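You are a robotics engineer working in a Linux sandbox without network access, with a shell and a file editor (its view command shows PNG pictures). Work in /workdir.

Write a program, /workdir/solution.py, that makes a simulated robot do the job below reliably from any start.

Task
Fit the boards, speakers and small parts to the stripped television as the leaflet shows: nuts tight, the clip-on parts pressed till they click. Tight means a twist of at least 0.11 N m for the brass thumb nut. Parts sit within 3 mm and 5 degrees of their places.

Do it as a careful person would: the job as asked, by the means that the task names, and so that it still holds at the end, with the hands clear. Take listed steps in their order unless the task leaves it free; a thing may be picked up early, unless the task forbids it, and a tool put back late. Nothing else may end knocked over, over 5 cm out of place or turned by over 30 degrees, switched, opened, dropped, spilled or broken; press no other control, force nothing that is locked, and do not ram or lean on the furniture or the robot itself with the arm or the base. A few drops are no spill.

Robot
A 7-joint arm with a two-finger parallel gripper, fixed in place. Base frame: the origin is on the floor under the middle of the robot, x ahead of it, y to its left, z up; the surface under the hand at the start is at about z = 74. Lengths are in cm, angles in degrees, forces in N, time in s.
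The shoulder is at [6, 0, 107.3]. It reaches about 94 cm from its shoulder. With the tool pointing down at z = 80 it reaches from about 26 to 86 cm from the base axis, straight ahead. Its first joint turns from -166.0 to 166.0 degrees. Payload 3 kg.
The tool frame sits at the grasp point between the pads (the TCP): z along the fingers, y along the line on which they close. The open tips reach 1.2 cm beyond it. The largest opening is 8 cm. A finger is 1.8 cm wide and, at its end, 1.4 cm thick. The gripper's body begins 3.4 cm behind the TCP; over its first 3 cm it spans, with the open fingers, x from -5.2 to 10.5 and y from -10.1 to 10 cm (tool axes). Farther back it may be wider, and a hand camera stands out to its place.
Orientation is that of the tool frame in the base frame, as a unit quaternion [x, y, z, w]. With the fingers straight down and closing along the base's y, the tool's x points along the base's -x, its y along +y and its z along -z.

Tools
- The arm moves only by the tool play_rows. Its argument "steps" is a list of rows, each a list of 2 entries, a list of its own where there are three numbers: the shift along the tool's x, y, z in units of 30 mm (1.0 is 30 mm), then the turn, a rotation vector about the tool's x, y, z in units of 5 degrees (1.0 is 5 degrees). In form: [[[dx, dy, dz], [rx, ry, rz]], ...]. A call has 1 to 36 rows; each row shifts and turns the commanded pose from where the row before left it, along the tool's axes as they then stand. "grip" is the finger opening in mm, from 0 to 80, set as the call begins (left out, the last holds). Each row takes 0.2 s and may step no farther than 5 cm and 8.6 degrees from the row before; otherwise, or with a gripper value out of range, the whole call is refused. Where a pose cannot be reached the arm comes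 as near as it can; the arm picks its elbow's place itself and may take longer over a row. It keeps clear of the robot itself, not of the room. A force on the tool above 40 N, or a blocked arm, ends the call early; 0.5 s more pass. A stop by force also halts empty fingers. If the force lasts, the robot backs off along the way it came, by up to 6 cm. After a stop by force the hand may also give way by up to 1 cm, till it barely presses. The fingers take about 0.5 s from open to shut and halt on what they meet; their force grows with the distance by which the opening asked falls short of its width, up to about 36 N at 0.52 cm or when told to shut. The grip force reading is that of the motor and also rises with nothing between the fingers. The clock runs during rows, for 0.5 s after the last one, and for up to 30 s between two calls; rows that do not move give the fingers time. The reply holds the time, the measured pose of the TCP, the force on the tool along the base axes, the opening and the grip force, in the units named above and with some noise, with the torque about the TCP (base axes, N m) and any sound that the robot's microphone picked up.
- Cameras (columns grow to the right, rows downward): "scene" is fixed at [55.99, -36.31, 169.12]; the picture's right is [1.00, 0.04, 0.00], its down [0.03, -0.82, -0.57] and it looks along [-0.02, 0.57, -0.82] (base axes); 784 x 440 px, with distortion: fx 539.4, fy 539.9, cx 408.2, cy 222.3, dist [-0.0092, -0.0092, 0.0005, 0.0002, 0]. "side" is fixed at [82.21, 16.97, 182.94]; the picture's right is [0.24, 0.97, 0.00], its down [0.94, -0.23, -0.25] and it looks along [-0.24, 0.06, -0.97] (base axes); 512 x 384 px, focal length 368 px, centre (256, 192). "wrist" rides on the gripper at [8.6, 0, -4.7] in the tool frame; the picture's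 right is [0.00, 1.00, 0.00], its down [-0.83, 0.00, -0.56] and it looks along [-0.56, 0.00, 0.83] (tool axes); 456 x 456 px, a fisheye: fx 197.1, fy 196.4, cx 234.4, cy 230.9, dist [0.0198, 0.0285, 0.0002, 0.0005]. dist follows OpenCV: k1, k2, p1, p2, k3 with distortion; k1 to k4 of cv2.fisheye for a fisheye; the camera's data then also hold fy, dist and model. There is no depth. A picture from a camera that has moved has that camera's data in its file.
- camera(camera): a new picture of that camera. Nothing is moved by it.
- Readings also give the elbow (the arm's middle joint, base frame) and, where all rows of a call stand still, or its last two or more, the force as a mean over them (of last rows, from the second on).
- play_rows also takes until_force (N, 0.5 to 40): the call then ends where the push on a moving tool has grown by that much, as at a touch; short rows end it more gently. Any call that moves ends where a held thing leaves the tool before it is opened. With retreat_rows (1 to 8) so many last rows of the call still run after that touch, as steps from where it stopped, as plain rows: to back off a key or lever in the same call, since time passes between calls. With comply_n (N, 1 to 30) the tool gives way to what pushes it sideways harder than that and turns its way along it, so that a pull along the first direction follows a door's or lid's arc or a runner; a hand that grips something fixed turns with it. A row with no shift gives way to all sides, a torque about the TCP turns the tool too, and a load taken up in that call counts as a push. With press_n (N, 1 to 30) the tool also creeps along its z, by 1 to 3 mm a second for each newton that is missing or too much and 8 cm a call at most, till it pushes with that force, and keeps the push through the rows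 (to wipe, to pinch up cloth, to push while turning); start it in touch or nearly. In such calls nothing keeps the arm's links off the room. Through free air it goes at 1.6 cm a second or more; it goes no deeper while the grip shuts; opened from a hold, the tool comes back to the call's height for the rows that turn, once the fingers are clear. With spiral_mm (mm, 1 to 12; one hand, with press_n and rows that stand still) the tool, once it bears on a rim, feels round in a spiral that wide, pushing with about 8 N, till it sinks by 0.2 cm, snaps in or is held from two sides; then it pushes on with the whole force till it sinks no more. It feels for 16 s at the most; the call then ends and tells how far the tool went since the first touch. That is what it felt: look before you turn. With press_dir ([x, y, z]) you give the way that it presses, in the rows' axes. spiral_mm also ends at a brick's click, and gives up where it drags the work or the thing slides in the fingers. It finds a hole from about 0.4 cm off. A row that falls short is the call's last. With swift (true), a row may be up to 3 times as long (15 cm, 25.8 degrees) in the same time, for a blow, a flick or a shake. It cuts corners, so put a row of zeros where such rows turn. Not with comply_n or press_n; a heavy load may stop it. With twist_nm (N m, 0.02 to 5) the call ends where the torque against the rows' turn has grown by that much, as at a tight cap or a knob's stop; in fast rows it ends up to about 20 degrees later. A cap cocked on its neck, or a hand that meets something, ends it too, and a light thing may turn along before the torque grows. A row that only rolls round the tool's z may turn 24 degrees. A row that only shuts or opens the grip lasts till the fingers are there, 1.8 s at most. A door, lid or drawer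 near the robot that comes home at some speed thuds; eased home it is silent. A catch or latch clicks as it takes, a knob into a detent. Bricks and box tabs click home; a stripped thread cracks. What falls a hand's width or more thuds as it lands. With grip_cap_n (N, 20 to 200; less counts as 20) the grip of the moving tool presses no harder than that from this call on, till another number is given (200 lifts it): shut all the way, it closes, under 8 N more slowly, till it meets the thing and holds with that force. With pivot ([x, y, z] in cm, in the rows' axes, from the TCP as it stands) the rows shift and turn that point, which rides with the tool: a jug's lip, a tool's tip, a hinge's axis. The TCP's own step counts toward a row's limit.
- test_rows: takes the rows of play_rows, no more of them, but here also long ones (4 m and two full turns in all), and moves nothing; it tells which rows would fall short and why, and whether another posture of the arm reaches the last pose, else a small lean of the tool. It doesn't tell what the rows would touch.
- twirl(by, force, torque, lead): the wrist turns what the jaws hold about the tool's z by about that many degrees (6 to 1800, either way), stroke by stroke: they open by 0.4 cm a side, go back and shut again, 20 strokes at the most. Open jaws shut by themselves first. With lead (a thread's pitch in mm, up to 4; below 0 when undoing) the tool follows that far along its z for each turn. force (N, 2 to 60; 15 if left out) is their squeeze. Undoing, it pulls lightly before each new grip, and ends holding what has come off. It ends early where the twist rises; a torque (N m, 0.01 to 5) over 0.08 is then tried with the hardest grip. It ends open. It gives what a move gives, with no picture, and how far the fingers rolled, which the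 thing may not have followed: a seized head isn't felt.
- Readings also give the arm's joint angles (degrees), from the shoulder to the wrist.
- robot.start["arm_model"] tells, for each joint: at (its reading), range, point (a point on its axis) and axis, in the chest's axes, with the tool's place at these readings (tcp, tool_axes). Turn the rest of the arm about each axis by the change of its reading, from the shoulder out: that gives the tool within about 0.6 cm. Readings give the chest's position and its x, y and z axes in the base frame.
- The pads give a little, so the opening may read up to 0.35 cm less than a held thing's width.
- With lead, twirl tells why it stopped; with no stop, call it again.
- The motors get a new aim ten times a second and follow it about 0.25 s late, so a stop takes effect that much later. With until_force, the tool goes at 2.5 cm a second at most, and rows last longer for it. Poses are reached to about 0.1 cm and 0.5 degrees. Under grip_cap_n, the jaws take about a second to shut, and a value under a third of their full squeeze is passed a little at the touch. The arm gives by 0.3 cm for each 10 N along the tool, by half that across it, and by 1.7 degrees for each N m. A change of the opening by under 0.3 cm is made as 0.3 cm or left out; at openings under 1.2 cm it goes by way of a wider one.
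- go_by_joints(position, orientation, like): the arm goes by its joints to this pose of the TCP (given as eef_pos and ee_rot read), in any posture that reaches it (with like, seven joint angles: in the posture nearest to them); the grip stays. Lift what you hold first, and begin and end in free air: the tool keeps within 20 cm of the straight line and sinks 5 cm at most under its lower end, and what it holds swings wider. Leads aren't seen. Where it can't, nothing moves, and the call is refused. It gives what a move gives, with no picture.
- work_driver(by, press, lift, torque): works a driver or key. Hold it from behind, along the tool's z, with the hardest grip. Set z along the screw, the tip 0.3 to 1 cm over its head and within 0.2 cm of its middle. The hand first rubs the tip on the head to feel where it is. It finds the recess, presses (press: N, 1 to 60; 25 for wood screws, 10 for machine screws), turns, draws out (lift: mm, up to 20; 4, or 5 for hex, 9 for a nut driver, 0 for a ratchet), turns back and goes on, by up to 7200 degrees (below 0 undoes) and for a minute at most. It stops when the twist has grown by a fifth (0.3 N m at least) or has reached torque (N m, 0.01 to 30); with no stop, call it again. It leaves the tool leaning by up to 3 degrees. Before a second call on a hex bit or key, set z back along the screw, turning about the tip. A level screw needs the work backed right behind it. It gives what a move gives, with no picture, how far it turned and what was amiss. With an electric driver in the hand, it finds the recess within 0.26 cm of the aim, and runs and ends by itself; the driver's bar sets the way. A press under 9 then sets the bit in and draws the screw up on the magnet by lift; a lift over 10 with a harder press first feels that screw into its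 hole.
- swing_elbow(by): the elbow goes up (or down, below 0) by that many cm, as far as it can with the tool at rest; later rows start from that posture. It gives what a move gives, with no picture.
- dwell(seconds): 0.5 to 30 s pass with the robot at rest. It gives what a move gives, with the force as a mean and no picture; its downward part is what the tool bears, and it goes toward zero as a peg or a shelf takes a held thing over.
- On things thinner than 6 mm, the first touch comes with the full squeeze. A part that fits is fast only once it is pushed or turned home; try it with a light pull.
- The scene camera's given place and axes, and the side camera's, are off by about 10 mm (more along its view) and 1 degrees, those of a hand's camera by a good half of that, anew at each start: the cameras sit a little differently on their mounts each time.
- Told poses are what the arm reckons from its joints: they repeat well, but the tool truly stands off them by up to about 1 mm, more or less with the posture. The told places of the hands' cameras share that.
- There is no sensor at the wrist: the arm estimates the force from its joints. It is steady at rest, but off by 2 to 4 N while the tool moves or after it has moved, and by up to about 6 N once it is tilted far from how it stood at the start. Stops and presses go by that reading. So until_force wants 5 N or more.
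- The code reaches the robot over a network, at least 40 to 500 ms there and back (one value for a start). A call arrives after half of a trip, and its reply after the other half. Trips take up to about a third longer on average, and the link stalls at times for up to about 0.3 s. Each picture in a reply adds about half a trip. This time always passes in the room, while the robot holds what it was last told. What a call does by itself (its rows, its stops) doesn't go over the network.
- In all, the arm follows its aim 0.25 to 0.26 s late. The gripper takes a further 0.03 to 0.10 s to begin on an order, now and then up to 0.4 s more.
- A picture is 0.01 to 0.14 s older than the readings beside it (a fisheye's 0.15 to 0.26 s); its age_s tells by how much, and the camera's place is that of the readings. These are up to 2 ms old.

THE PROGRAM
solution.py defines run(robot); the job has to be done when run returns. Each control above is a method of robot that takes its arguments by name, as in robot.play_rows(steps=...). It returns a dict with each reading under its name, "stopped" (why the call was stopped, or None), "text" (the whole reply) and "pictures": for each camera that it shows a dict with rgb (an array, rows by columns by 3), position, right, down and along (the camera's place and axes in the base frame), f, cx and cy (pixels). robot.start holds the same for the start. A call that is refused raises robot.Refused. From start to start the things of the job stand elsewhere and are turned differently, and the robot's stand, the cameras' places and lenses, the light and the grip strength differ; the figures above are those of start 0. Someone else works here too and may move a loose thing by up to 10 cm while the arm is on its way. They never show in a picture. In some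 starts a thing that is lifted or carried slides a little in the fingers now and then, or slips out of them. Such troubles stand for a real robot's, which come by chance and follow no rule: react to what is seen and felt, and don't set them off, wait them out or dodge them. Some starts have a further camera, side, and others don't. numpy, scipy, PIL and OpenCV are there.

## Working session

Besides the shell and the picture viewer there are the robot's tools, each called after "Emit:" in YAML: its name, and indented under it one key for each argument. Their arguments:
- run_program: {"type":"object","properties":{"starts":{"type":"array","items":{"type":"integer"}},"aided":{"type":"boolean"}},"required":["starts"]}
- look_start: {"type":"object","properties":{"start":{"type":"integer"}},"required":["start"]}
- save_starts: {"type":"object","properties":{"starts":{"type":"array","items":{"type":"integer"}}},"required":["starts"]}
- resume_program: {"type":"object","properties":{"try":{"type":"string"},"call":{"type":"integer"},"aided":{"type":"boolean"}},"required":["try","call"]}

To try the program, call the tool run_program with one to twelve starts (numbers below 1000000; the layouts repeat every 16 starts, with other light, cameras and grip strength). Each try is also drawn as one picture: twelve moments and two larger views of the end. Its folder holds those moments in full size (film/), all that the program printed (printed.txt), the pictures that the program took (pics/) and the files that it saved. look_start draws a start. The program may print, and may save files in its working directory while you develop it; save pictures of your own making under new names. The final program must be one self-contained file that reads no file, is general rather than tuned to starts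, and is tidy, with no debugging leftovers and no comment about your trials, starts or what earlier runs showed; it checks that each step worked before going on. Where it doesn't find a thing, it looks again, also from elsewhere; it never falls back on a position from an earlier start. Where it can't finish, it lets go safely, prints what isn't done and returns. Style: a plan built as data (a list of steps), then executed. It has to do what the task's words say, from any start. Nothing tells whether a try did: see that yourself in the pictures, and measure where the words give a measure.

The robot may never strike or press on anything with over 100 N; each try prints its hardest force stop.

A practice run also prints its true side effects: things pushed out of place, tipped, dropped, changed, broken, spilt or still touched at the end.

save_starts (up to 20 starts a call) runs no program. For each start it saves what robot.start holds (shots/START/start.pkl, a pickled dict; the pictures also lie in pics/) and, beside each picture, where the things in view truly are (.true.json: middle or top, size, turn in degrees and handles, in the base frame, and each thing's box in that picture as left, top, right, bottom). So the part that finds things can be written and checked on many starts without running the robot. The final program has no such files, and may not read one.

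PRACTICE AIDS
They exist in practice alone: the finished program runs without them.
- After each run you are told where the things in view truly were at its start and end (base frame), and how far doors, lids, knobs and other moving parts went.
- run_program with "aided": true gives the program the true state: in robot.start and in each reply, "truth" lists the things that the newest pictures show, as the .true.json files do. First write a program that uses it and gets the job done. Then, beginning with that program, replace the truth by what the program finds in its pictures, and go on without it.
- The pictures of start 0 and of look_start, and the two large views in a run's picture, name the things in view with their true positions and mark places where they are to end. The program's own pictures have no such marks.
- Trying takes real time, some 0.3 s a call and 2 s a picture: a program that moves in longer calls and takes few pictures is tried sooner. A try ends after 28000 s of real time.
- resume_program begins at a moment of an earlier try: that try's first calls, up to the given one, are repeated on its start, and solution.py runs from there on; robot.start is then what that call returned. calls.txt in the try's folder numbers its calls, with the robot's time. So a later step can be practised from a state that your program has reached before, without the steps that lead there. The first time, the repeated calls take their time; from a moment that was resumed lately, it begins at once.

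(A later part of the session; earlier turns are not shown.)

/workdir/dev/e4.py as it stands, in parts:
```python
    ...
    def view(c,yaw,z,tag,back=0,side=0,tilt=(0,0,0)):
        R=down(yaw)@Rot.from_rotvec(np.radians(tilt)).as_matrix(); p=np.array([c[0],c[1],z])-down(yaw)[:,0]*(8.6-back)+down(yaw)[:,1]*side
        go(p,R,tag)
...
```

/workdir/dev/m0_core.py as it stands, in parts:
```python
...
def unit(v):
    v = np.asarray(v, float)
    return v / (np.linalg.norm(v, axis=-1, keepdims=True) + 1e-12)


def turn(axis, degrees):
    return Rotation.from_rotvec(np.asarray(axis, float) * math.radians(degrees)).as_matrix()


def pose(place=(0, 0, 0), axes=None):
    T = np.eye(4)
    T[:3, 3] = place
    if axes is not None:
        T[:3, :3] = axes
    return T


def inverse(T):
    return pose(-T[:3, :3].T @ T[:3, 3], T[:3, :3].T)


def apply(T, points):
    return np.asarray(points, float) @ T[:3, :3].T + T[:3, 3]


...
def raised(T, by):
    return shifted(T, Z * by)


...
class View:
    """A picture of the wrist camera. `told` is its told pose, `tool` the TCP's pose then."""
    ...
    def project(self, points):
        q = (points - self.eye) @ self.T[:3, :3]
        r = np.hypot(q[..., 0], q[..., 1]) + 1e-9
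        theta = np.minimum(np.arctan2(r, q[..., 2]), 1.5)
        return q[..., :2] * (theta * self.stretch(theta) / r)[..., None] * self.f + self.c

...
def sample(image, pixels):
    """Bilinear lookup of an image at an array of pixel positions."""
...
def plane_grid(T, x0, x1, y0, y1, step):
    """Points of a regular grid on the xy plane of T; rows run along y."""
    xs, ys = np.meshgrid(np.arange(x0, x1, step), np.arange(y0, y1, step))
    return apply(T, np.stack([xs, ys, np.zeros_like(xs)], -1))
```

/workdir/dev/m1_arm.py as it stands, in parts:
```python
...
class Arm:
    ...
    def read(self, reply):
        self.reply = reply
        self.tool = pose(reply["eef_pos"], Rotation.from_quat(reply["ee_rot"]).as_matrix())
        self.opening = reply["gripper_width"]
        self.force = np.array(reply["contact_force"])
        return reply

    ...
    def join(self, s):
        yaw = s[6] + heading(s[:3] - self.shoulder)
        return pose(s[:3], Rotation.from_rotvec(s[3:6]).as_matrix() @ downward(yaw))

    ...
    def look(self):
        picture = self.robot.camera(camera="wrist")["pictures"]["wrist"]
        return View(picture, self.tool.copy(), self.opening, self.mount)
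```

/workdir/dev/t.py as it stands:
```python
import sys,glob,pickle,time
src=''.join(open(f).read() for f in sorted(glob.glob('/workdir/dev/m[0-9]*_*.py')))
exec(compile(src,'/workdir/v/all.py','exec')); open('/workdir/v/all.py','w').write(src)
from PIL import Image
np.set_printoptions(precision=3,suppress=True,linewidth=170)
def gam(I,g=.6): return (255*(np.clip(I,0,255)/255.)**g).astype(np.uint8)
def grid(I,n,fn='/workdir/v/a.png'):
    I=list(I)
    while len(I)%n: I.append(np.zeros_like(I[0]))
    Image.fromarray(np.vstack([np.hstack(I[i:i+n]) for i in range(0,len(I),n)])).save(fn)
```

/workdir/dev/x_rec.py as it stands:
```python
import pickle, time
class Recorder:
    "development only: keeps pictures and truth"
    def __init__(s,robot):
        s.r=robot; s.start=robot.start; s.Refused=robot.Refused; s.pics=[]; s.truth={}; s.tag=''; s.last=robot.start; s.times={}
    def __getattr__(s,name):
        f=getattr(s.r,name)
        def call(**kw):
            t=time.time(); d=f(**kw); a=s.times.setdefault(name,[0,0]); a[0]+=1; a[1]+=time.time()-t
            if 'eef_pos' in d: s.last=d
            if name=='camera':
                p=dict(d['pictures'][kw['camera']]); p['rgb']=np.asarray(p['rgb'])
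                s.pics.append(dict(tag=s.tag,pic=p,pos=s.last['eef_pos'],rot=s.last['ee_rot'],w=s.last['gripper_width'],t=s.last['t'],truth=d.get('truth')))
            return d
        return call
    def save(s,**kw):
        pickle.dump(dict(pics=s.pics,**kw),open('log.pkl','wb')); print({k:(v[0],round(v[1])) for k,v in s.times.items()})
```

Emit:
run_program:
  starts: [8,9,10,11,12,13,14,15]
  aided: true

```text
start 8: the program ran to its end; ended at 54 s after 44 calls; force stops 0; side effects: none; picture: runs/008_start8/film.png
truly, at the start (base frame, cm): nylon spacer middle [17.7, 30.3, 74.6], turned 44.0 degrees; nylon spacer middle [26.7, 25.4, 75.4], turned -12.0 degrees; nylon spacer middle [34.4, 13.6, 74.6], turned -43.0 degrees; nylon spacer middle [45.3, 1.4, 74.6], turned -83.0 degrees; green main board middle [78.8, 8.2, 76.7], turned -7.0 degrees; blue timing board middle [17.1, 56.7, 76.3], turned -45.0 degrees; brass thumb nut middle [26.7, 19.4, 74.7], turned -18.0 degrees; brass thumb nut middle [30.2, 14.9, 74.7], turned -2.0 degrees; brass thumb nut middle [38.7, 9.1, 74.7], turned 139.0 degrees; brass thumb nut middle [39.7, 14.9, 75.5], turned 103.0 degrees; black heat sink middle [62.7, -4.2, 75.6], turned 159.0 degrees; brown supply board middle [23.8, 67.7, 76.4], turned 68.0 degrees; tin shield middle [27.2, 50.6, 75.8], turned -29.0 degrees; small speaker middle [18.4, 44.6, 76.0], turned -45.0 degrees; small speaker middle [55.2, -10.0, 75.3], turned 148.0 degrees; white mains inlet middle [12.7, 54.1, 75.7], turned 73.0 degrees
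truly, at the end (base frame, cm): nylon spacer middle [17.7, 30.3, 74.6], turned 44.0 degrees; nylon spacer middle [26.7, 25.4, 75.4], turned -12.0 degrees; nylon spacer middle [34.4, 13.6, 74.6], turned -43.0 degrees; nylon spacer middle [45.3, 1.4, 74.6], turned -83.0 degrees; green main board middle [78.8, 8.2, 76.7], turned -7.0 degrees; blue timing board middle [17.1, 56.7, 76.3], turned -45.0 degrees; brass thumb nut middle [26.7, 19.4, 74.7], turned -18.0 degrees; brass thumb nut middle [30.2, 14.9, 74.7], turned -2.0 degrees; brass thumb nut middle [38.7, 9.1, 74.7], turned 139.0 degrees; brass thumb nut middle [39.7, 14.9, 75.5], turned 103.0 degrees; black heat sink middle [62.7, -4.2, 75.6], turned 159.0 degrees; brown supply board middle [23.8, 67.7, 76.4], turned 68.0 degrees; tin shield middle [27.2, 50.6, 75.8], turned -29.0 degrees; small speaker middle [18.4, 44.6, 76.0], turned -45.0 degrees; small speaker middle [55.2, -10.0, 75.3], turned 148.0 degrees; white mains inlet middle [12.7, 54.1, 75.7], turned 73.0 degrees
touch stopped in row 21: the force on the tool changed by as much as was asked; the commanded pose now lies on the row's line, as far along as the tool got [50.41 18.78 77.63] [ 0.8 -0.2 -0.4]
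[50.41 18.78 77.63] [ 1.1 -0.3 -0.6]
{'test_rows': (13, 4), 'play_rows': (16, 29), 'camera': (14, 21), 'dwell': (1, 2)}
57.3305344581604

start 9: the program ran to its end; ended at 50 s after 44 calls; force stops 0; side effects: none; picture: runs/008_start9/film.png
truly, at the start (base frame, cm): nylon spacer middle [29.5, 32.2, 75.4], turned 21.0 degrees; nylon spacer middle [39.0, 18.1, 75.4], turned 128.0 degrees; nylon spacer middle [40.7, 21.0, 75.4], turned 111.0 degrees; nylon spacer middle [31.4, 25.5, 75.4], turned -117.0 degrees; green main board middle [82.2, 21.4, 76.4], turned -1.0 degrees; blue timing board middle [17.1, 63.8, 76.3], turned -45.0 degrees; brass thumb nut middle [36.7, 26.1, 75.5], turned 30.0 degrees; brass thumb nut middle [41.4, 15.2, 75.5], turned 68.0 degrees; brass thumb nut middle [25.5, 31.0, 75.5], turned 110.0 degrees; brass thumb nut middle [51.3, 12.0, 75.5], turned -73.0 degrees; black heat sink middle [69.9, 11.9, 75.6], turned -82.0 degrees; brown supply board middle [24.0, 71.2, 76.8], turned 136.0 degrees; tin shield middle [24.2, 56.0, 75.8], turned -45.0 degrees; small speaker middle [18.4, 51.7, 76.0], turned -45.0 degrees; small speaker middle [81.1, 5.9, 76.0], turned 133.0 degrees; white mains inlet middle [28.8, 60.3, 75.7], turned 142.0 degrees
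truly, at the end (base frame, cm): nylon spacer middle [29.5, 32.2, 75.4], turned 21.0 degrees; nylon spacer middle [39.0, 18.1, 75.4], turned 128.0 degrees; nylon spacer middle [40.7, 21.0, 75.4], turned 111.0 degrees; nylon spacer middle [31.4, 25.5, 75.4], turned -117.0 degrees; green main board middle [82.2, 21.4, 76.4], turned -1.0 degrees; blue timing board middle [17.1, 63.8, 76.3], turned -45.0 degrees; brass thumb nut middle [36.7, 26.1, 75.5], turned 30.0 degrees; brass thumb nut middle [41.4, 15.2, 75.5], turned 68.0 degrees; brass thumb nut middle [25.5, 31.0, 75.5], turned 110.0 degrees; brass thumb nut middle [51.3, 12.0, 75.5], turned -73.0 degrees; black heat sink middle [69.9, 11.9, 75.6], turned -82.0 degrees; brown supply board middle [24.0, 71.2, 76.8], turned 136.0 degrees; tin shield middle [24.2, 56.0, 75.8], turned -45.0 degrees; small speaker middle [18.4, 51.7, 76.0], turned -45.0 degrees; small speaker middle [81.1, 5.9, 76.0], turned 133.0 degrees; white mains inlet middle [28.8, 60.3, 75.7], turned 142.0 degrees
touch stopped in row 21: the force on the tool changed by as much as was asked; the commanded pose now lies on the row's line, as far along as the tool got [48.95 25.73 77.65] [ 1.  -1.1  0. ]
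[48.95 25.73 77.65] [ 1.2 -0.9 -0.7]
{'test_rows': (13, 4), 'play_rows': (16, 30), 'camera': (14, 20), 'dwell': (1, 2)}
56.900304555892944

start 10: the program ran to its end; ended at 60 s after 44 calls; force stops 0; side effects: none; picture: runs/008_start10/film.png
truly, at the start (base frame, cm): nylon spacer middle [44.6, 12.8, 75.4], turned 39.0 degrees; nylon spacer middle [31.0, 23.1, 75.4], turned 147.0 degrees; nylon spacer middle [32.3, 17.2, 75.4], turned -62.0 degrees; nylon spacer middle [13.4, 32.7, 74.6], turned 36.0 degrees; green main board middle [76.0, 7.8, 76.3], turned -40.0 degrees; blue timing board middle [13.6, 60.2, 76.3], turned -45.0 degrees; brass thumb nut middle [24.8, 19.5, 74.7], turned -119.0 degrees; brass thumb nut middle [18.4, 27.8, 74.7], turned -154.0 degrees; brass thumb nut middle [39.0, 8.5, 74.7], turned -69.0 degrees; brass thumb nut middle [43.1, 7.2, 75.5], turned 99.0 degrees; black heat sink middle [47.7, 0.8, 75.5], turned 41.0 degrees; brown supply board middle [25.2, 66.4, 77.1], turned -112.0 degrees; tin shield middle [19.6, 53.0, 75.8], turned -126.0 degrees; small speaker middle [14.9, 48.1, 76.0], turned -45.0 degrees; small speaker middle [60.0, -1.4, 76.0], turned 75.0 degrees; white mains inlet middle [4.7, 56.3, 75.7], turned 44.0 degrees
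truly, at the end (base frame, cm): nylon spacer middle [44.6, 12.8, 75.4], turned 39.0 degrees; nylon spacer middle [31.0, 23.1, 75.4], turned 147.0 degrees; nylon spacer middle [32.3, 17.2, 75.4], turned -62.0 degrees; nylon spacer middle [13.4, 32.7, 74.6], turned 36.0 degrees; green main board middle [76.0, 7.8, 76.3], turned -40.0 degrees; blue timing board middle [13.6, 60.2, 76.3], turned -45.0 degrees; brass thumb nut middle [24.8, 19.5, 74.7], turned -119.0 degrees; brass thumb nut middle [18.4, 27.8, 74.7], turned -154.0 degrees; brass thumb nut middle [39.0, 8.5, 74.7], turned -69.0 degrees; brass thumb nut middle [43.1, 7.2, 75.5], turned 99.0 degrees; black heat sink middle [47.7, 0.8, 75.5], turned 41.0 degrees; brown supply board middle [25.2, 66.4, 77.1], turned -112.0 degrees; tin shield middle [19.6, 53.0, 75.8], turned -126.0 degrees; small speaker middle [14.9, 48.1, 76.0], turned -45.0 degrees; small speaker middle [60.0, -1.4, 76.0], turned 75.0 degrees; white mains inlet middle [4.7, 56.3, 75.7], turned 44.0 degrees
touch stopped in row 21: the force on the tool changed by as much as was asked; the commanded pose now lies on the row's line, as far along as the tool got [46.43 22.75 77.63] [-0.1  0.3  0.4]
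[46.43 22.75 77.63] [0.  0.1 0.4]
{'test_rows': (13, 5), 'play_rows': (16, 29), 'camera': (14, 22), 'dwell': (1, 3)}
60.68612098693848

start 11: the program ran to its end; ended at 47 s after 44 calls; force stops 0; side effects: none; picture: runs/008_start11/film.png
truly, at the start (base frame, cm): nylon spacer middle [37.8, 16.8, 74.6], turned -67.0 degrees; nylon spacer middle [44.6, 14.1, 75.4], turned 127.0 degrees; nylon spacer middle [37.5, 20.0, 74.6], turned -129.0 degrees; nylon spacer middle [40.5, -13.2, 75.4], turned -9.0 degrees; green main board middle [70.0, -31.7, 76.8], turned 167.0 degrees; blue timing board middle [57.2, 43.0, 76.3], turned -90.0 degrees; brass thumb nut middle [40.9, 1.5, 75.5], turned 103.0 degrees; brass thumb nut middle [43.1, 21.3, 75.5], turned 10.0 degrees; brass thumb nut middle [43.5, 7.9, 75.5], turned 81.0 degrees; brass thumb nut middle [37.9, -7.6, 74.7], turned 174.0 degrees; black heat sink middle [66.1, -21.6, 75.6], turned 172.0 degrees; brown supply board middle [69.1, 32.8, 76.8], turned -56.0 degrees; tin shield middle [56.7, 32.5, 75.8], turned -90.0 degrees; small speaker middle [49.6, 33.5, 76.0], turned -90.0 degrees; small speaker middle [40.4, -24.9, 76.0], turned -68.0 degrees; white mains inlet middle [63.9, 43.3, 75.7], turned 73.0 degrees
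truly, at the end (base frame, cm): nylon spacer middle [37.8, 16.8, 74.6], turned -67.0 degrees; nylon spacer middle [44.6, 14.1, 75.4], turned 127.0 degrees; nylon spacer middle [37.5, 20.0, 74.6], turned -129.0 degrees; nylon spacer middle [40.5, -13.2, 75.4], turned -9.0 degrees; green main board middle [70.0, -31.7, 76.8], turned 167.0 degrees; blue timing board middle [57.2, 43.0, 76.3], turned -90.0 degrees; brass thumb nut middle [40.9, 1.5, 75.5], turned 103.0 degrees; brass thumb nut middle [43.1, 21.3, 75.5], turned 10.0 degrees; brass thumb nut middle [43.5, 7.9, 75.5], turned 81.0 degrees; brass thumb nut middle [37.9, -7.6, 74.7], turned 174.0 degrees; black heat sink middle [66.1, -21.6, 75.6], turned 172.0 degrees; brown supply board middle [69.1, 32.8, 76.8], turned -56.0 degrees; tin shield middle [56.7, 32.5, 75.8], turned -90.0 degrees; small speaker middle [49.6, 33.5, 76.0], turned -90.0 degrees; small speaker middle [40.4, -24.9, 76.0], turned -68.0 degrees; white mains inlet middle [63.9, 43.3, 75.7], turned 73.0 degrees
touch stopped in row 21: the force on the tool changed by as much as was asked; the commanded pose now lies on the row's line, as far along as the tool got [54.55 -6.92 77.66] [ 0.1 -0.4  0.8]
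[54.54 -6.92 77.66] [ 0.1 -0.5  0.8]
{'test_rows': (13, 3), 'play_rows': (16, 29), 'camera': (14, 19), 'dwell': (1, 2)}
54.62449383735657

start 12: the program ran to its end; ended at 58 s after 44 calls; force stops 0; side effects: none; picture: runs/008_start12/film.png
truly, at the start (base frame, cm): nylon spacer middle [28.0, 26.2, 74.6], turned 40.0 degrees; nylon spacer middle [35.3, 26.8, 75.4], turned 90.0 degrees; nylon spacer middle [32.6, 25.0, 75.4], turned 46.0 degrees; nylon spacer middle [45.8, 8.2, 74.6], turned -97.0 degrees; green main board middle [80.8, 17.2, 76.8], turned 101.0 degrees; blue timing board middle [20.6, 60.2, 76.3], turned -45.0 degrees; brass thumb nut middle [29.3, 34.8, 75.5], turned -62.0 degrees; brass thumb nut middle [34.8, 18.3, 74.7], turned 98.0 degrees; brass thumb nut middle [38.2, 20.8, 75.5], turned 112.0 degrees; brass thumb nut middle [52.5, 8.6, 75.5], turned -45.0 degrees; black heat sink middle [54.5, 3.7, 75.6], turned 16.0 degrees; brown supply board middle [32.7, 66.3, 77.1], turned 174.0 degrees; tin shield middle [27.7, 52.5, 75.8], turned -45.0 degrees; small speaker middle [22.0, 48.1, 76.0], turned -45.0 degrees; small speaker middle [79.2, -7.1, 75.2], turned -162.0 degrees; white mains inlet middle [14.9, 53.2, 75.7], turned 9.0 degrees
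truly, at the end (base frame, cm): nylon spacer middle [35.3, 26.8, 75.4], turned 90.0 degrees; nylon spacer middle [32.6, 25.0, 75.4], turned 46.0 degrees; nylon spacer middle [45.8, 8.2, 74.6], turned -97.0 degrees; green main board middle [80.8, 17.2, 76.8], turned 101.0 degrees; blue timing board middle [20.6, 60.2, 76.3], turned -45.0 degrees; brass thumb nut middle [29.3, 34.8, 75.5], turned -62.0 degrees; brass thumb nut middle [34.8, 18.3, 74.7], turned 98.0 degrees; brass thumb nut middle [38.2, 20.8, 75.5], turned 112.0 degrees; brass thumb nut middle [52.5, 8.6, 75.5], turned -45.0 degrees; black heat sink middle [54.5, 3.7, 75.6], turned 16.0 degrees; brown supply board middle [32.7, 66.3, 77.1], turned 174.0 degrees; tin shield middle [27.7, 52.5, 75.8], turned -45.0 degrees; small speaker middle [22.0, 48.1, 76.0], turned -45.0 degrees; small speaker middle [79.2, -7.1, 75.2], turned -162.0 degrees; white mains inlet middle [14.9, 53.2, 75.7], turned 9.0 degrees; red key block middle [7.3, 53.8, 75.7], turned -103.0 degrees
touch stopped in row 21: the force on the tool changed by as much as was asked; the commanded pose now lies on the row's line, as far along as the tool got [54.5  22.77 77.68] [-0.2  0.2  1.2]
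[54.5  22.78 77.68] [0.2 0.5 0.4]
{'test_rows': (13, 5), 'play_rows': (16, 30), 'camera': (14, 22), 'dwell': (1, 3)}
60.58682608604431

start 13: the program ran to its end; ended at 50 s after 44 calls; force stops 0; side effects: none; picture: runs/008_start13/film.png
truly, at the start (base frame, cm): nylon spacer middle [38.7, 24.0, 75.4], turned 164.0 degrees; nylon spacer middle [42.4, 12.8, 74.6], turned -25.0 degrees; nylon spacer middle [31.2, 25.5, 75.4], turned -62.0 degrees; nylon spacer middle [40.8, 17.6, 75.4], turned -128.0 degrees; green main board middle [87.4, 5.1, 76.3], turned 8.0 degrees; blue timing board middle [24.2, 56.7, 76.3], turned -45.0 degrees; brass thumb nut middle [48.1, 5.9, 74.7], turned -13.0 degrees; brass thumb nut middle [51.0, 5.7, 75.5], turned -127.0 degrees; brass thumb nut middle [44.2, 16.2, 75.5], turned -32.0 degrees; brass thumb nut middle [56.0, 5.1, 75.5], turned -45.0 degrees; black heat sink middle [71.1, 10.8, 75.6], turned 144.0 degrees; brown supply board middle [34.8, 60.2, 77.1], turned -45.0 degrees; tin shield middle [31.3, 48.9, 75.8], turned -45.0 degrees; small speaker middle [26.9, 41.0, 76.0], turned -3.0 degrees; small speaker middle [66.0, -8.3, 76.0], turned 38.0 degrees; white mains inlet middle [20.6, 53.7, 75.7], turned -103.0 degrees
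truly, at the end (base frame, cm): nylon spacer middle [38.7, 24.0, 75.4], turned 164.0 degrees; nylon spacer middle [42.4, 12.8, 74.6], turned -25.0 degrees; nylon spacer middle [31.2, 25.5, 75.4], turned -62.0 degrees; nylon spacer middle [40.8, 17.6, 75.4], turned -128.0 degrees; green main board middle [87.4, 5.1, 76.3], turned 8.0 degrees; blue timing board middle [24.2, 56.7, 76.3], turned -45.0 degrees; brass thumb nut middle [48.1, 5.9, 74.7], turned -13.0 degrees; brass thumb nut middle [51.0, 5.7, 75.5], turned -127.0 degrees; brass thumb nut middle [44.2, 16.2, 75.5], turned -32.0 degrees; brass thumb nut middle [56.0, 5.1, 75.5], turned -45.0 degrees; black heat sink middle [71.1, 10.8, 75.6], turned 144.0 degrees; brown supply board middle [34.8, 60.2, 77.1], turned -45.0 degrees; tin shield middle [31.3, 48.9, 75.8], turned -45.0 degrees; small speaker middle [26.9, 41.0, 76.0], turned -3.0 degrees; small speaker middle [66.0, -8.3, 76.0], turned 38.0 degrees; white mains inlet middle [20.6, 53.7, 75.7], turned -103.0 degrees
touch stopped in row 21: the force on the tool changed by as much as was asked; the commanded pose now lies on the row's line, as far along as the tool got [57.51 20.76 77.64] [ 0.3  2.  -0.3]
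[57.51 20.75 77.64] [ 0.3  2.  -0.7]
{'test_rows': (13, 4), 'play_rows': (16, 29), 'camera': (14, 21), 'dwell': (1, 2)}
57.30713176727295

start 14: the program ran to its end; ended at 48 s after 44 calls; force stops 0; side effects: none; picture: runs/008_start14/film.png
truly, at the start (base frame, cm): nylon spacer middle [26.4, 41.9, 74.6], turned 50.0 degrees; nylon spacer middle [31.0, 44.1, 75.4], turned 0.0 degrees; nylon spacer middle [41.6, 28.9, 75.4], turned -99.0 degrees; nylon spacer middle [34.5, 33.6, 74.6], turned 129.0 degrees; green main board middle [88.2, 16.7, 76.0], turned -125.0 degrees; blue timing board middle [24.2, 70.9, 76.3], turned -45.0 degrees; brass thumb nut middle [26.7, 39.4, 74.7], turned 22.0 degrees; brass thumb nut middle [48.4, 22.5, 75.5], turned 147.0 degrees; brass thumb nut middle [43.6, 25.5, 74.7], turned 149.0 degrees; brass thumb nut middle [51.4, 24.4, 75.5], turned 36.0 degrees; black heat sink middle [62.7, 17.9, 75.6], turned 114.0 degrees; brown supply board middle [34.8, 74.4, 77.1], turned -45.0 degrees; tin shield middle [31.3, 63.1, 75.8], turned -45.0 degrees; small speaker middle [25.5, 58.8, 76.0], turned -45.0 degrees; small speaker middle [69.6, 13.6, 76.0], turned 64.0 degrees; white mains inlet middle [28.6, 80.1, 75.7], turned 55.0 degrees
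truly, at the end (base frame, cm): nylon spacer middle [26.4, 41.9, 74.6], turned 50.0 degrees; nylon spacer middle [31.0, 44.1, 75.4], turned 0.0 degrees; nylon spacer middle [41.6, 28.9, 75.4], turned -99.0 degrees; nylon spacer middle [34.5, 33.6, 74.6], turned 129.0 degrees; green main board middle [88.2, 16.7, 76.0], turned -125.0 degrees; blue timing board middle [24.2, 70.9, 76.3], turned -45.0 degrees; brass thumb nut middle [26.7, 39.4, 74.7], turned 22.0 degrees; brass thumb nut middle [48.4, 22.5, 75.5], turned 147.0 degrees; brass thumb nut middle [43.6, 25.5, 74.7], turned 149.0 degrees; brass thumb nut middle [51.4, 24.4, 75.5], turned 36.0 degrees; black heat sink middle [62.7, 17.9, 75.6], turned 114.0 degrees; brown supply board middle [34.8, 74.4, 77.1], turned -45.0 degrees; tin shield middle [31.3, 63.1, 75.8], turned -45.0 degrees; small speaker middle [25.5, 58.8, 76.0], turned -45.0 degrees; small speaker middle [69.6, 13.6, 76.0], turned 64.0 degrees; white mains inlet middle [28.6, 80.1, 75.7], turned 55.0 degrees
touch stopped in row 21: the force on the tool changed by as much as was asked; the commanded pose now lies on the row's line, as far along as the tool got [56.4  33.77 77.61] [0.2 1.3 0.4]
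[56.41 33.78 77.61] [0.1 1.2 0.3]
{'test_rows': (13, 3), 'play_rows': (16, 28), 'camera': (14, 20), 'dwell': (1, 2)}
54.85893273353577

start 15: the program ran to its end; ended at 50 s after 44 calls; force stops 0; side effects: none; picture: runs/008_start15/film.png
truly, at the start (base frame, cm): nylon spacer middle [21.4, 28.8, 75.4], turned 5.0 degrees; nylon spacer middle [35.3, 20.3, 75.4], turned 8.0 degrees; nylon spacer middle [30.0, 16.5, 74.6], turned -42.0 degrees; nylon spacer middle [37.9, 8.8, 74.6], turned -44.0 degrees; green main board middle [80.1, 18.9, 76.1], turned -113.0 degrees; blue timing board middle [17.1, 56.7, 76.3], turned -45.0 degrees; brass thumb nut middle [49.1, 2.9, 75.5], turned -21.0 degrees; brass thumb nut middle [17.1, 29.1, 74.7], turned 102.0 degrees; brass thumb nut middle [23.7, 22.3, 74.7], turned 169.0 degrees; brass thumb nut middle [47.7, 6.3, 75.5], turned 18.0 degrees; black heat sink middle [73.1, -10.0, 75.3], turned 86.0 degrees; brown supply board middle [22.5, 67.8, 76.1], turned 131.0 degrees; tin shield middle [30.3, 53.5, 75.8], turned -46.0 degrees; small speaker middle [18.4, 44.6, 76.0], turned -45.0 degrees; small speaker middle [58.7, 0.1, 76.0], turned -135.0 degrees; white mains inlet middle [7.6, 53.0, 75.7], turned 75.0 degrees
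truly, at the end (base frame, cm): nylon spacer middle [21.4, 28.8, 75.4], turned 5.0 degrees; nylon spacer middle [35.3, 20.3, 75.4], turned 8.0 degrees; nylon spacer middle [30.0, 16.5, 74.6], turned -42.0 degrees; nylon spacer middle [37.9, 8.8, 74.6], turned -44.0 degrees; green main board middle [80.1, 18.9, 76.1], turned -113.0 degrees; blue timing board middle [17.1, 56.7, 76.3], turned -45.0 degrees; brass thumb nut middle [49.1, 2.9, 75.5], turned -21.0 degrees; brass thumb nut middle [17.1, 29.1, 74.7], turned 102.0 degrees; brass thumb nut middle [23.7, 22.3, 74.7], turned 169.0 degrees; brass thumb nut middle [47.7, 6.3, 75.5], turned 18.0 degrees; black heat sink middle [73.1, -10.0, 75.3], turned 86.0 degrees; brown supply board middle [22.5, 67.8, 76.1], turned 131.0 degrees; tin shield middle [30.3, 53.5, 75.8], turned -46.0 degrees; small speaker middle [18.4, 44.6, 76.0], turned -45.0 degrees; small speaker middle [58.7, 0.1, 76.0], turned -135.0 degrees; white mains inlet middle [7.6, 53.0, 75.7], turned 75.0 degrees
touch stopped in row 21: the force on the tool changed by as much as was asked; the commanded pose now lies on the row's line, as far along as the tool got [50.49 19.82 77.64] [-1.3  1.6  1.9]
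[50.49 19.83 77.65] [-1.2  1.8  1.4]
{'test_rows': (13, 4), 'play_rows': (16, 28), 'camera': (14, 20), 'dwell': (1, 1)}
54.385573625564575
```

```bash
cd /workdir; cat >> dev/t.py <<'E'
def load(path,mount=None):
    D=pickle.load(open(path,'rb')); V=[]
    for p in D['pics']:
        v=View(p['pic'],pose(p['pos'],Rotation.from_quat(p['rot']).as_matrix()),p['w'],np.zeros(9) if mount is None else mount); v.tag=p['tag']; v.truth=p['truth']; v.t=p['t']; V.append(v)
    return D,V
def survey(s): return load(f'/workdir/runs/00{7 if s<8 else 8}_start{s}/log.pkl')
def truths(V):
    return list({(t['name'],tuple(t['centre'])):t for v in V for t in v.truth or []}.values())
def ortho(v,T,x0,x1,y0,y1,step):
    return cv2.remap(v.rgb,v.project(plane_grid(T,x0,x1,y0,y1,step)).astype(np.float32),None,cv2.INTER_CUBIC)[::-1].copy()
E
python3 - <<'E'
exec(open('/workdir/dev/t.py').read())
import collections
by=collections.defaultdict(list)
for s in range(16):
    D,V=survey(s); T=truths(V)
    for t in T:
        c=t['centre']; r=math.hypot(c[0]-6,c[1]); uv=apply(inverse(D['TV']),c)
        by[t['name']].append(f"{s}:({uv[0]:.0f},{uv[1]:.0f},{c[2]}) r{r:.0f} y{t['yaw']:.0f} t{t['tilt']}"); by[t['name']+' size']=[str(t['size'])]
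    print(s,len(T),end='; ')
print()
for n in by:
    if any(k in n for k in ('saddle','key','plate','telev','chass')): print(n,' | '.join(by[n]))
print(by.keys())
I=[]
for s in (0,4,5,8,9,10,12,14):
    D,V=survey(s); T=raised(D['TV'],-1.5)
    I.append(np.hstack([ortho(V[i],T,a,b,-32,20,.12) for i,a,b in ((1,-54,-28),(2,-28,-9),(3,-9,9),(4,9,28),(5,28,58))]))
grid(I,2)
E
```

```text
0 16; 1 16; 2 16; 3 16; 4 16; 5 16; 6 16; 7 16; 8 16; 9 16; 10 16; 11 16; 12 16; 13 16; 14 18; 15 16; 
red key block 14:(-47,-19,74.8) r64 y31 t90
red key block size [4.2, 1.6, 1.9]
yellow cable saddle 14:(-31,-17,75.4) r56 y61 t90
yellow cable saddle size [2.2, 1.2, 1.9]
dict_keys(['nylon spacer', 'nylon spacer size', 'green main board', 'green main board size', 'blue timing board', 'blue timing board size', 'brass thumb nut', 'brass thumb nut size', 'black heat sink', 'black heat sink size', 'brown supply board', 'brown supply board size', 'tin shield', 'tin shield size', 'small speaker', 'small speaker size', 'white mains inlet', 'white mains inlet size', 'red key block', 'red key block size', 'yellow cable saddle', 'yellow cable saddle size'])
```

View /workdir/v/a.png

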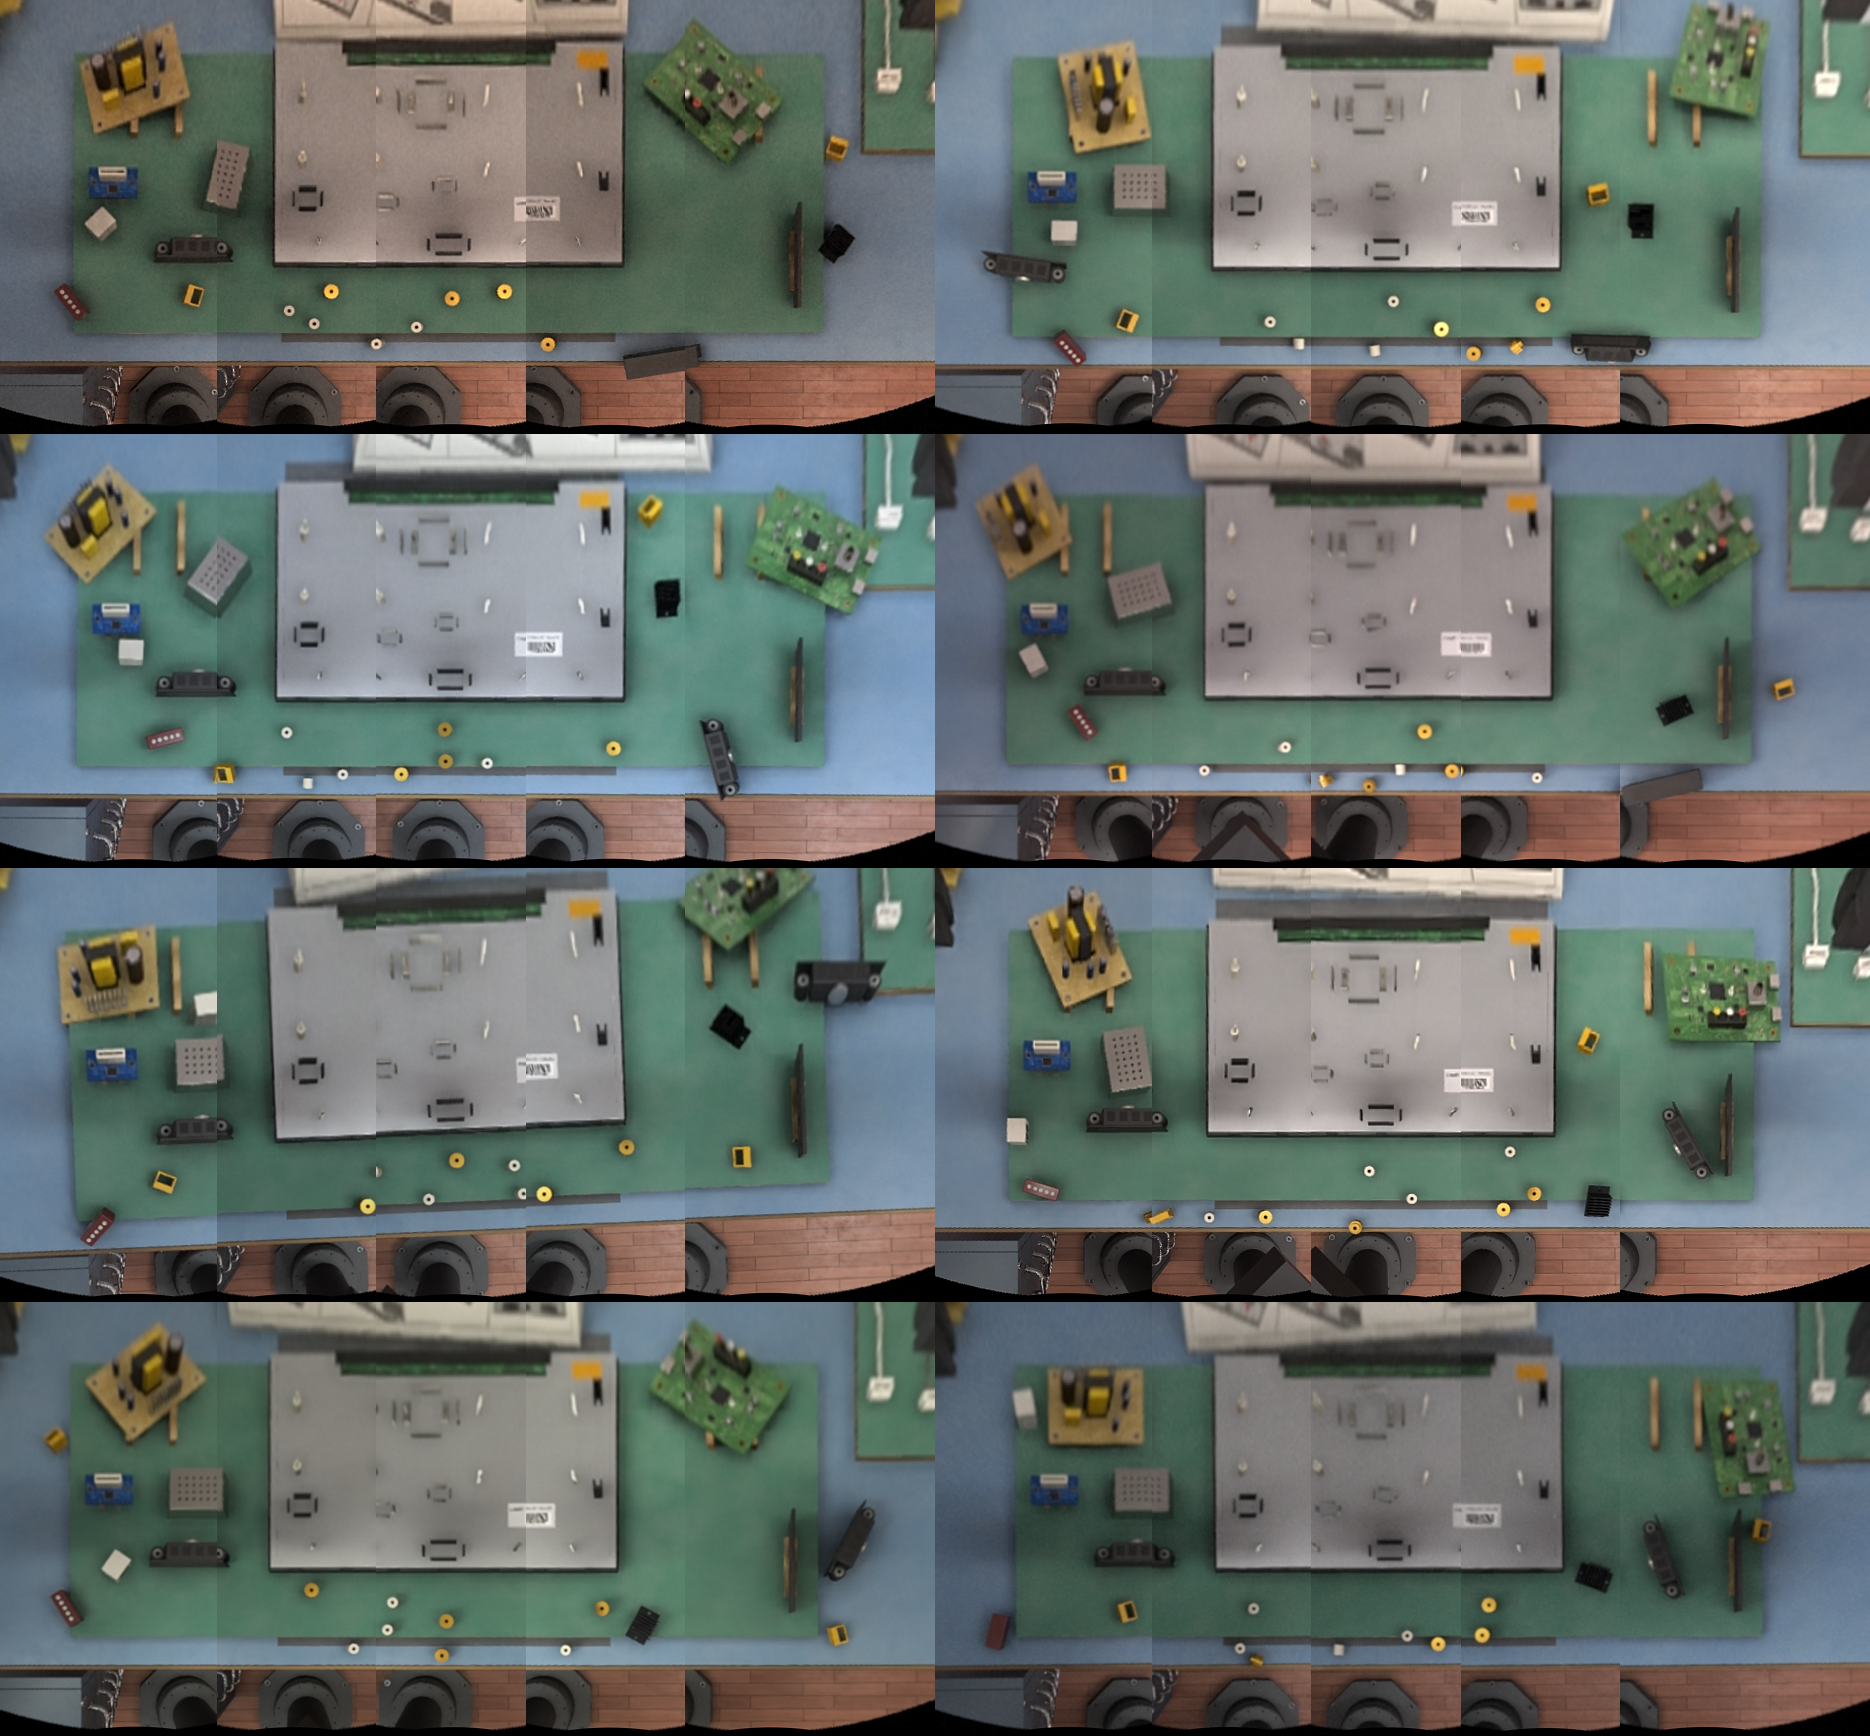

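```bash
cd /workdir; cat > dev/m2_solid.py <<'E'
# ---------------------------------------------------------------- solid models

def box(stuff, xs, ys, zs):
    return stuff, np.array([xs, ys, zs], float).T, -1


def block(stuff, x, y, length, width, zs):
    return box(stuff, (x - length / 2, x + length / 2), (y - width / 2, y + width / 2), zs)


def post(stuff, x, y, diameter, zs):
    return stuff, block(stuff, x, y, diameter, diameter, zs)[1], 2


def boss(stuff, x, z, diameter, ys):
    return stuff, np.array([(x - diameter / 2, x + diameter / 2), ys, (z - diameter / 2, z + diameter / 2)]).T, 1


class Solid:
    """A union of boxes and cylinders, each of one stuff."""

    def __init__(self, pieces):
        self.pieces = pieces
        self.stuff = np.array([STUFFS.index(p[0]) for p in pieces])
        ends = np.array([p[1] for p in pieces])
        self.mid, self.half = ends.mean(1), abs(ends[:, 1] - ends[:, 0]) / 2
        self.axis = np.array([p[2] for p in pieces])
        self.round = (self.axis[:, None] >= 0) & (self.axis[:, None] != np.arange(3))
        self.low, self.high = (self.mid - self.half).min(0), (self.mid + self.half).max(0)

    def cast(self, eye, rays):
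        """Depth, stuff and surface normal where each ray first meets the solid."""
        depth, stuff, normal = np.full(len(rays), np.inf), np.full(len(rays), -1), np.zeros(rays.shape)
        rays = np.where(abs(rays) < 1e-9, 1e-9, rays)
        offsets = self.mid - eye
        near = (offsets ** 2).sum(1)[:, None] - (offsets @ rays.T) ** 2 <= (self.half ** 2).sum(1)[:, None]
        for k in np.flatnonzero(near.any(1)):
            some = np.flatnonzero(near[k])
            start, way, curved = -offsets[k] / self.half[k], rays[some] / self.half[k], self.round[k]
            middle, spread = -start / way, 1 / abs(way)
            if curved.any():
                a, b = (way[:, curved] ** 2).sum(1), way[:, curved] @ start[curved]
                root = b * b - a * ((start[curved] ** 2).sum() - 1)
                middle[:, curved] = (-b / a)[:, None]
                spread[:, curved] = (np.sign(root) * np.sqrt(abs(root)) / a)[:, None]
            enter = (middle - spread).max(1)
            hit = (enter < (middle + spread).min(1)) & (enter > 0) & (enter < depth[some])
            face = (middle - spread).argmax(1)[hit]
            spot = start + way[hit] * enter[hit, None]
            facing = np.where(curved[face][:, None], curved, np.eye(3)[face])
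            depth[some[hit]], stuff[some[hit]], normal[some[hit]] = enter[hit], self.stuff[k], unit(spot * facing)
        return depth, stuff, normal

    def distance(self, points):
        """Signed distance of each point from the solid."""
        q = abs(points[:, None] - self.mid)
        radial = np.sqrt((q * q * self.round).sum(-1, keepdims=True))
        q = np.where(self.round, radial, q) - self.half
        outside = np.sqrt((np.maximum(q, 0) ** 2 / (1 + self.round)).sum(-1))
        return (outside + np.minimum(q.max(-1), 0)).min(1)

    def edges(self, eye, spacing):
        """Points along the edges and outlines that face the eye, their directions and pieces."""
        found = []
        for k, (mid, half, axis) in enumerate(zip(self.mid, self.half, self.axis)):
            seen = (eye - mid) / half
            lines = []
            if axis < 0:
                for a in range(3):
                    b, c = (a + 1) % 3, (a + 2) % 3
                    for sb, sc in itertools.product((-1, 1), repeat=2):
                        if max(sb * seen[b], sc * seen[c]) > 1:
                            lines.append((a, sb * np.eye(3)[b] + sc * np.eye(3)[c]))
            else:
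                b, c = np.eye(3)[(axis + 1) % 3], np.eye(3)[(axis + 2) % 3]
                t = np.linspace(0, 2 * np.pi, max(10, int(6.3 * (half @ b) / spacing)), endpoint=False)[:, None]
                ring = np.cos(t) * b + np.sin(t) * c
                for side in (-1, 1):
                    shown = (ring @ seen > 1) | (side * seen[axis] > 1)
                    found.append((k, ring[shown] + side * np.eye(3)[axis], (np.cos(t) * c - np.sin(t) * b)[shown]))
                far = math.hypot(seen @ b, seen @ c)
                for side in (-1, 1) if far > 1 else ():
                    at = math.atan2(seen @ c, seen @ b) + side * math.acos(1 / far)
                    lines.append((axis, math.cos(at) * b + math.sin(at) * c))
            for a, base in lines:
                count = int(2 * half[a] / spacing + 0.3)
                steps = (np.arange(count)[:, None] * 2 + 1) / max(count, 1) - 1
                found.append((k, base + steps * np.eye(3)[a], np.tile(np.eye(3)[a], (count, 1))))
        piece = np.concatenate([np.full(len(f[1]), f[0]) for f in found])
        points = self.mid[piece] + self.half[piece] * np.concatenate([f[1] for f in found])
        return points, np.concatenate([f[2] for f in found]), piece


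def cast_scene(scene, eye, rays):
    """Depth, stuff, normal and index of the thing met, for a list of (solid, pose)."""
    depth, normal = np.full(len(rays), np.inf), np.zeros(rays.shape)
    stuff, thing = np.full((2, len(rays)), -1)
    for index, (solid, T) in enumerate(scene):
        d, s, n = solid.cast(apply(inverse(T), eye), rays @ T[:3, :3])
        first = d < depth
        depth[first], stuff[first], normal[first], thing[first] = d[first], s[first], n[first] @ T[:3, :3].T, index
    return depth, stuff, normal, thing


def hand_in_view(opening):
    """What the hand hides from its camera, a little oversize, in the tool's frame."""
    pieces = [box("hand", (-3, 3), (-10.5, 10.5), (-10, -3.3))]
    for side in (-1, 1):
        y = side * opening / 2
        pieces += [box("hand", (-0.98, 0.98), (y - side * 0.03, y + side * 1.1), (-1.1, 0.95)),
                   box("hand", (-1.15, 1.15), (y + side * 0.1, y + side * 2.7), (-3.4, -0.6))]
    return Solid(pieces)


# ---------------------------------------------------------------- fitting models to edges

def in_picture(view, pixels):
    return (np.linalg.norm(pixels - view.c, axis=-1) < 226) & (abs(pixels - 227.5) < 222).all(-1)


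class Marks:
    """Where the edges of a posed solid are found in one view, within `reach` pixels of the model's."""

    def __init__(self, view, solid, T, others, reach, spacing=2.5):
        self.view = view
        eye = apply(inverse(T), view.eye)
        distance = max(solid.distance(eye[None])[0], 4) + 1
        points, ways, piece = solid.edges(eye, spacing * distance / view.f[0])
        world = apply(T, points)
        pixels = view.project(world)
        along = view.project(world + 0.01 * ways @ T[:3, :3].T) - pixels
        span = np.linalg.norm(world - view.eye, axis=1)
        keep = in_picture(view, pixels) & (np.linalg.norm(along, axis=1) > 0.003 * view.f[0] / span)
        points, piece, pixels, along, span = (a[keep] for a in (points, piece, pixels, unit(along), span))
        across = along[:, ::-1] * (1, -1)
        scene = [(solid, T), (hand_in_view(view.opening), view.tool)] + others
        sides = [cast_scene(scene, view.eye, view.rays(pixels + across * s)) for s in (-0.8, 0.8, -0.03, 0.03)]
        (_, stuff_a, normal_a, thing_a), (_, stuff_b, normal_b, thing_b) = sides[:2]
        close = [abs(side[0] - span) < 0.012 * span for side in sides[2:]]
        keep = (close[0] | close[1]) & (np.minimum(sides[2][0], sides[3][0]) > 0.988 * span)
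        keep &= (thing_a != 1) & (thing_b != 1)
        keep &= (stuff_a != stuff_b) | ((normal_a * normal_b).sum(1) < 0.5) | (thing_a != thing_b)
        self.points, self.piece, pixels, along, self.across = (a[keep] for a in (points, piece, pixels, along, across))
        self.search(pixels, along, stuff_a[keep], stuff_b[keep], reach)

    def search(self, pixels, along, before, after, reach):
        steps = np.arange(-reach - 1, reach + 1.01, 0.5)
        spots = pixels[:, None] + self.across[:, None] * steps[:, None]
        image = self.view.rgb.astype(np.float32)
        colour = sum(sample(image, spots + along[:, None] * s) for s in (-1, 0, 1)) / 3
        slope = (colour[:, 2:] - colour[:, :-2]) / (colour.mean((1, 2), keepdims=True) * 0.6 + 30)
        expected = np.log(COLOURS[after] / COLOURS[before])
        known = (np.linalg.norm(expected, axis=1) > 0.5) & PLAIN[before] & PLAIN[after]
        signed = (slope * unit(COLOURS[after] - COLOURS[before])[:, None]).sum(-1)
        strength = np.where(known[:, None], np.maximum(signed, 0), np.linalg.norm(slope, axis=-1))
        left, middle, right = strength[:, :-2], strength[:, 1:-1], strength[:, 2:]
        offsets = steps[2:-2]
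        merit = (middle >= left) * (middle > right) * np.sqrt(middle) * np.exp(-0.6 * (offsets / reach) ** 2)
        best = np.arange(len(pixels)), merit.argmax(1)
        peak = np.where(merit[best] > 0, middle[best], 0)
        fine = (left[best] - right[best]) / np.minimum(left[best] + right[best] - 2 * middle[best], -1e-6) / 4
        self.pixels, self.offset = pixels, offsets[best[1]] + np.clip(fine, -0.25, 0.25)
        self.target = (pixels * self.across).sum(1) + self.offset
        self.weight = np.clip((peak - 0.04) / 0.2, 0, 1) * np.where(known, 1, 0.6)

    def errors(self, T):
        return (self.view.project(apply(T, self.points)) * self.across).sum(1) - self.target


def adjust(errors, weights, x, spread, tolerance):
    """Robust least squares for x, held toward zero by `spread`; gives x and its covariance."""
    e = errors(x)
    J = np.stack([(errors(x + d) - e) / d.sum() for d in np.diag(spread * 1e-3)], 1) * spread
    start = x = x / spread
    for _ in range(8):
        now = e + J @ (x - start)
        w = 4 * weights / (1 + (now / tolerance) ** 2) ** 2
        H = J.T @ (J * w[:, None]) + np.eye(len(x))
        x = x - np.linalg.solve(H, J.T @ (w * now) + x)
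    return x * spread, np.linalg.inv(H) * np.outer(spread, spread)


E
cat > dev/m1b_stuff.py <<'E'
# stuff: (usual colour under white light, whether it keeps that colour from every side)
LOOKS = {
    "steel": ((150, 150, 155), True), "metal": ((140, 140, 135), False), "black": ((25, 25, 25), True),
    "charcoal": ((48, 48, 50), True), "grey": ((90, 90, 92), True), "white": ((190, 188, 180), True),
    "brass": ((175, 135, 45), False), "yellow": ((185, 135, 15), True), "orange": ((205, 135, 30), True),
    "red": ((85, 22, 25), True), "green": ((55, 115, 45), True), "blue": ((30, 65, 130), True),
    "tan": ((150, 115, 60), True), "wood": ((145, 115, 70), True), "mat": ((70, 115, 90), True),
    "table": ((90, 120, 155), True), "hole": ((30, 30, 30), False), "hand": ((100, 100, 100), False),
    "unknown": ((100, 100, 100), False),
}
STUFFS = list(LOOKS)
COLOURS = np.array([look[0] for look in LOOKS.values()], float)
PLAIN = np.array([look[1] for look in LOOKS.values()])


E
cat >> dev/t.py <<'E'
def load_old(path,mount=np.zeros(9)):
    V=[]
    for l in pickle.load(open(path,'rb')):
        v=View(l['pic'],pose(l['p'],l['R']),l['w'],mount); v.tag=l['tag']; V.append(v)
    return V
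def rule(img,x0,y1,step,every=1):
    "draws a cm grid on an ortho picture"
    img=img.copy(); h,w=img.shape[:2]; ov=img.copy()
    for x in np.arange(math.ceil(x0),x0+w*step,every):
        c=int(round((x-x0)/step)); ov[:,c:c+1]=(0,255,255); cv2.putText(img,f'{x:g}',(c+2,12),0,.42,(255,255,0),1)
    for y in np.arange(math.floor(y1),y1-h*step,-every):
        r=int(round((y1-y)/step))-1; ov[r:r+1]=(0,255,255); cv2.putText(img,f'{y:g}',(2,r-2),0,.42,(255,255,0),1)
    return cv2.addWeighted(img,.8,ov,.2,0)
E
sed -i 's/m\[0-9\]\*_\*.py/m[0-9]*_*.py/' dev/t.py; ls dev; python3 - <<'E'
exec(open('/workdir/dev/t.py').read())
V=load_old('runs/006_start0/log.pkl',np.array([-0.2199, -0.2984,  0.1925,  0.0009,  0.0014, -0.004,0,0,0]))
C={v.tag:v for v in V}
T=pose((58.2,32.5,76.8),turn(Z,-45))
im=np.vstack([np.hstack([ortho(C[f'tv{u}_{v}'],T,a,b,c,d,.025) for u,a,b in ((-17,-22,-13),(-8.5,-13,-4),(0,-4,4),(8.5,4,13),(17,13,22))]) for v,c,d in ((3,2,14),(-3,-6,2),(-11,-14,-6))])
grid([rule(im,-22,14,.025)],1)
E
```

```text
ba.py
base.py
e1.py
e2.py
e3.py
e4.py
e5.py
m0_core.py
m1_arm.py
m1b_stuff.py
m2_solid.py
m3_find.py
show.py
t.py
x_rec.py
```

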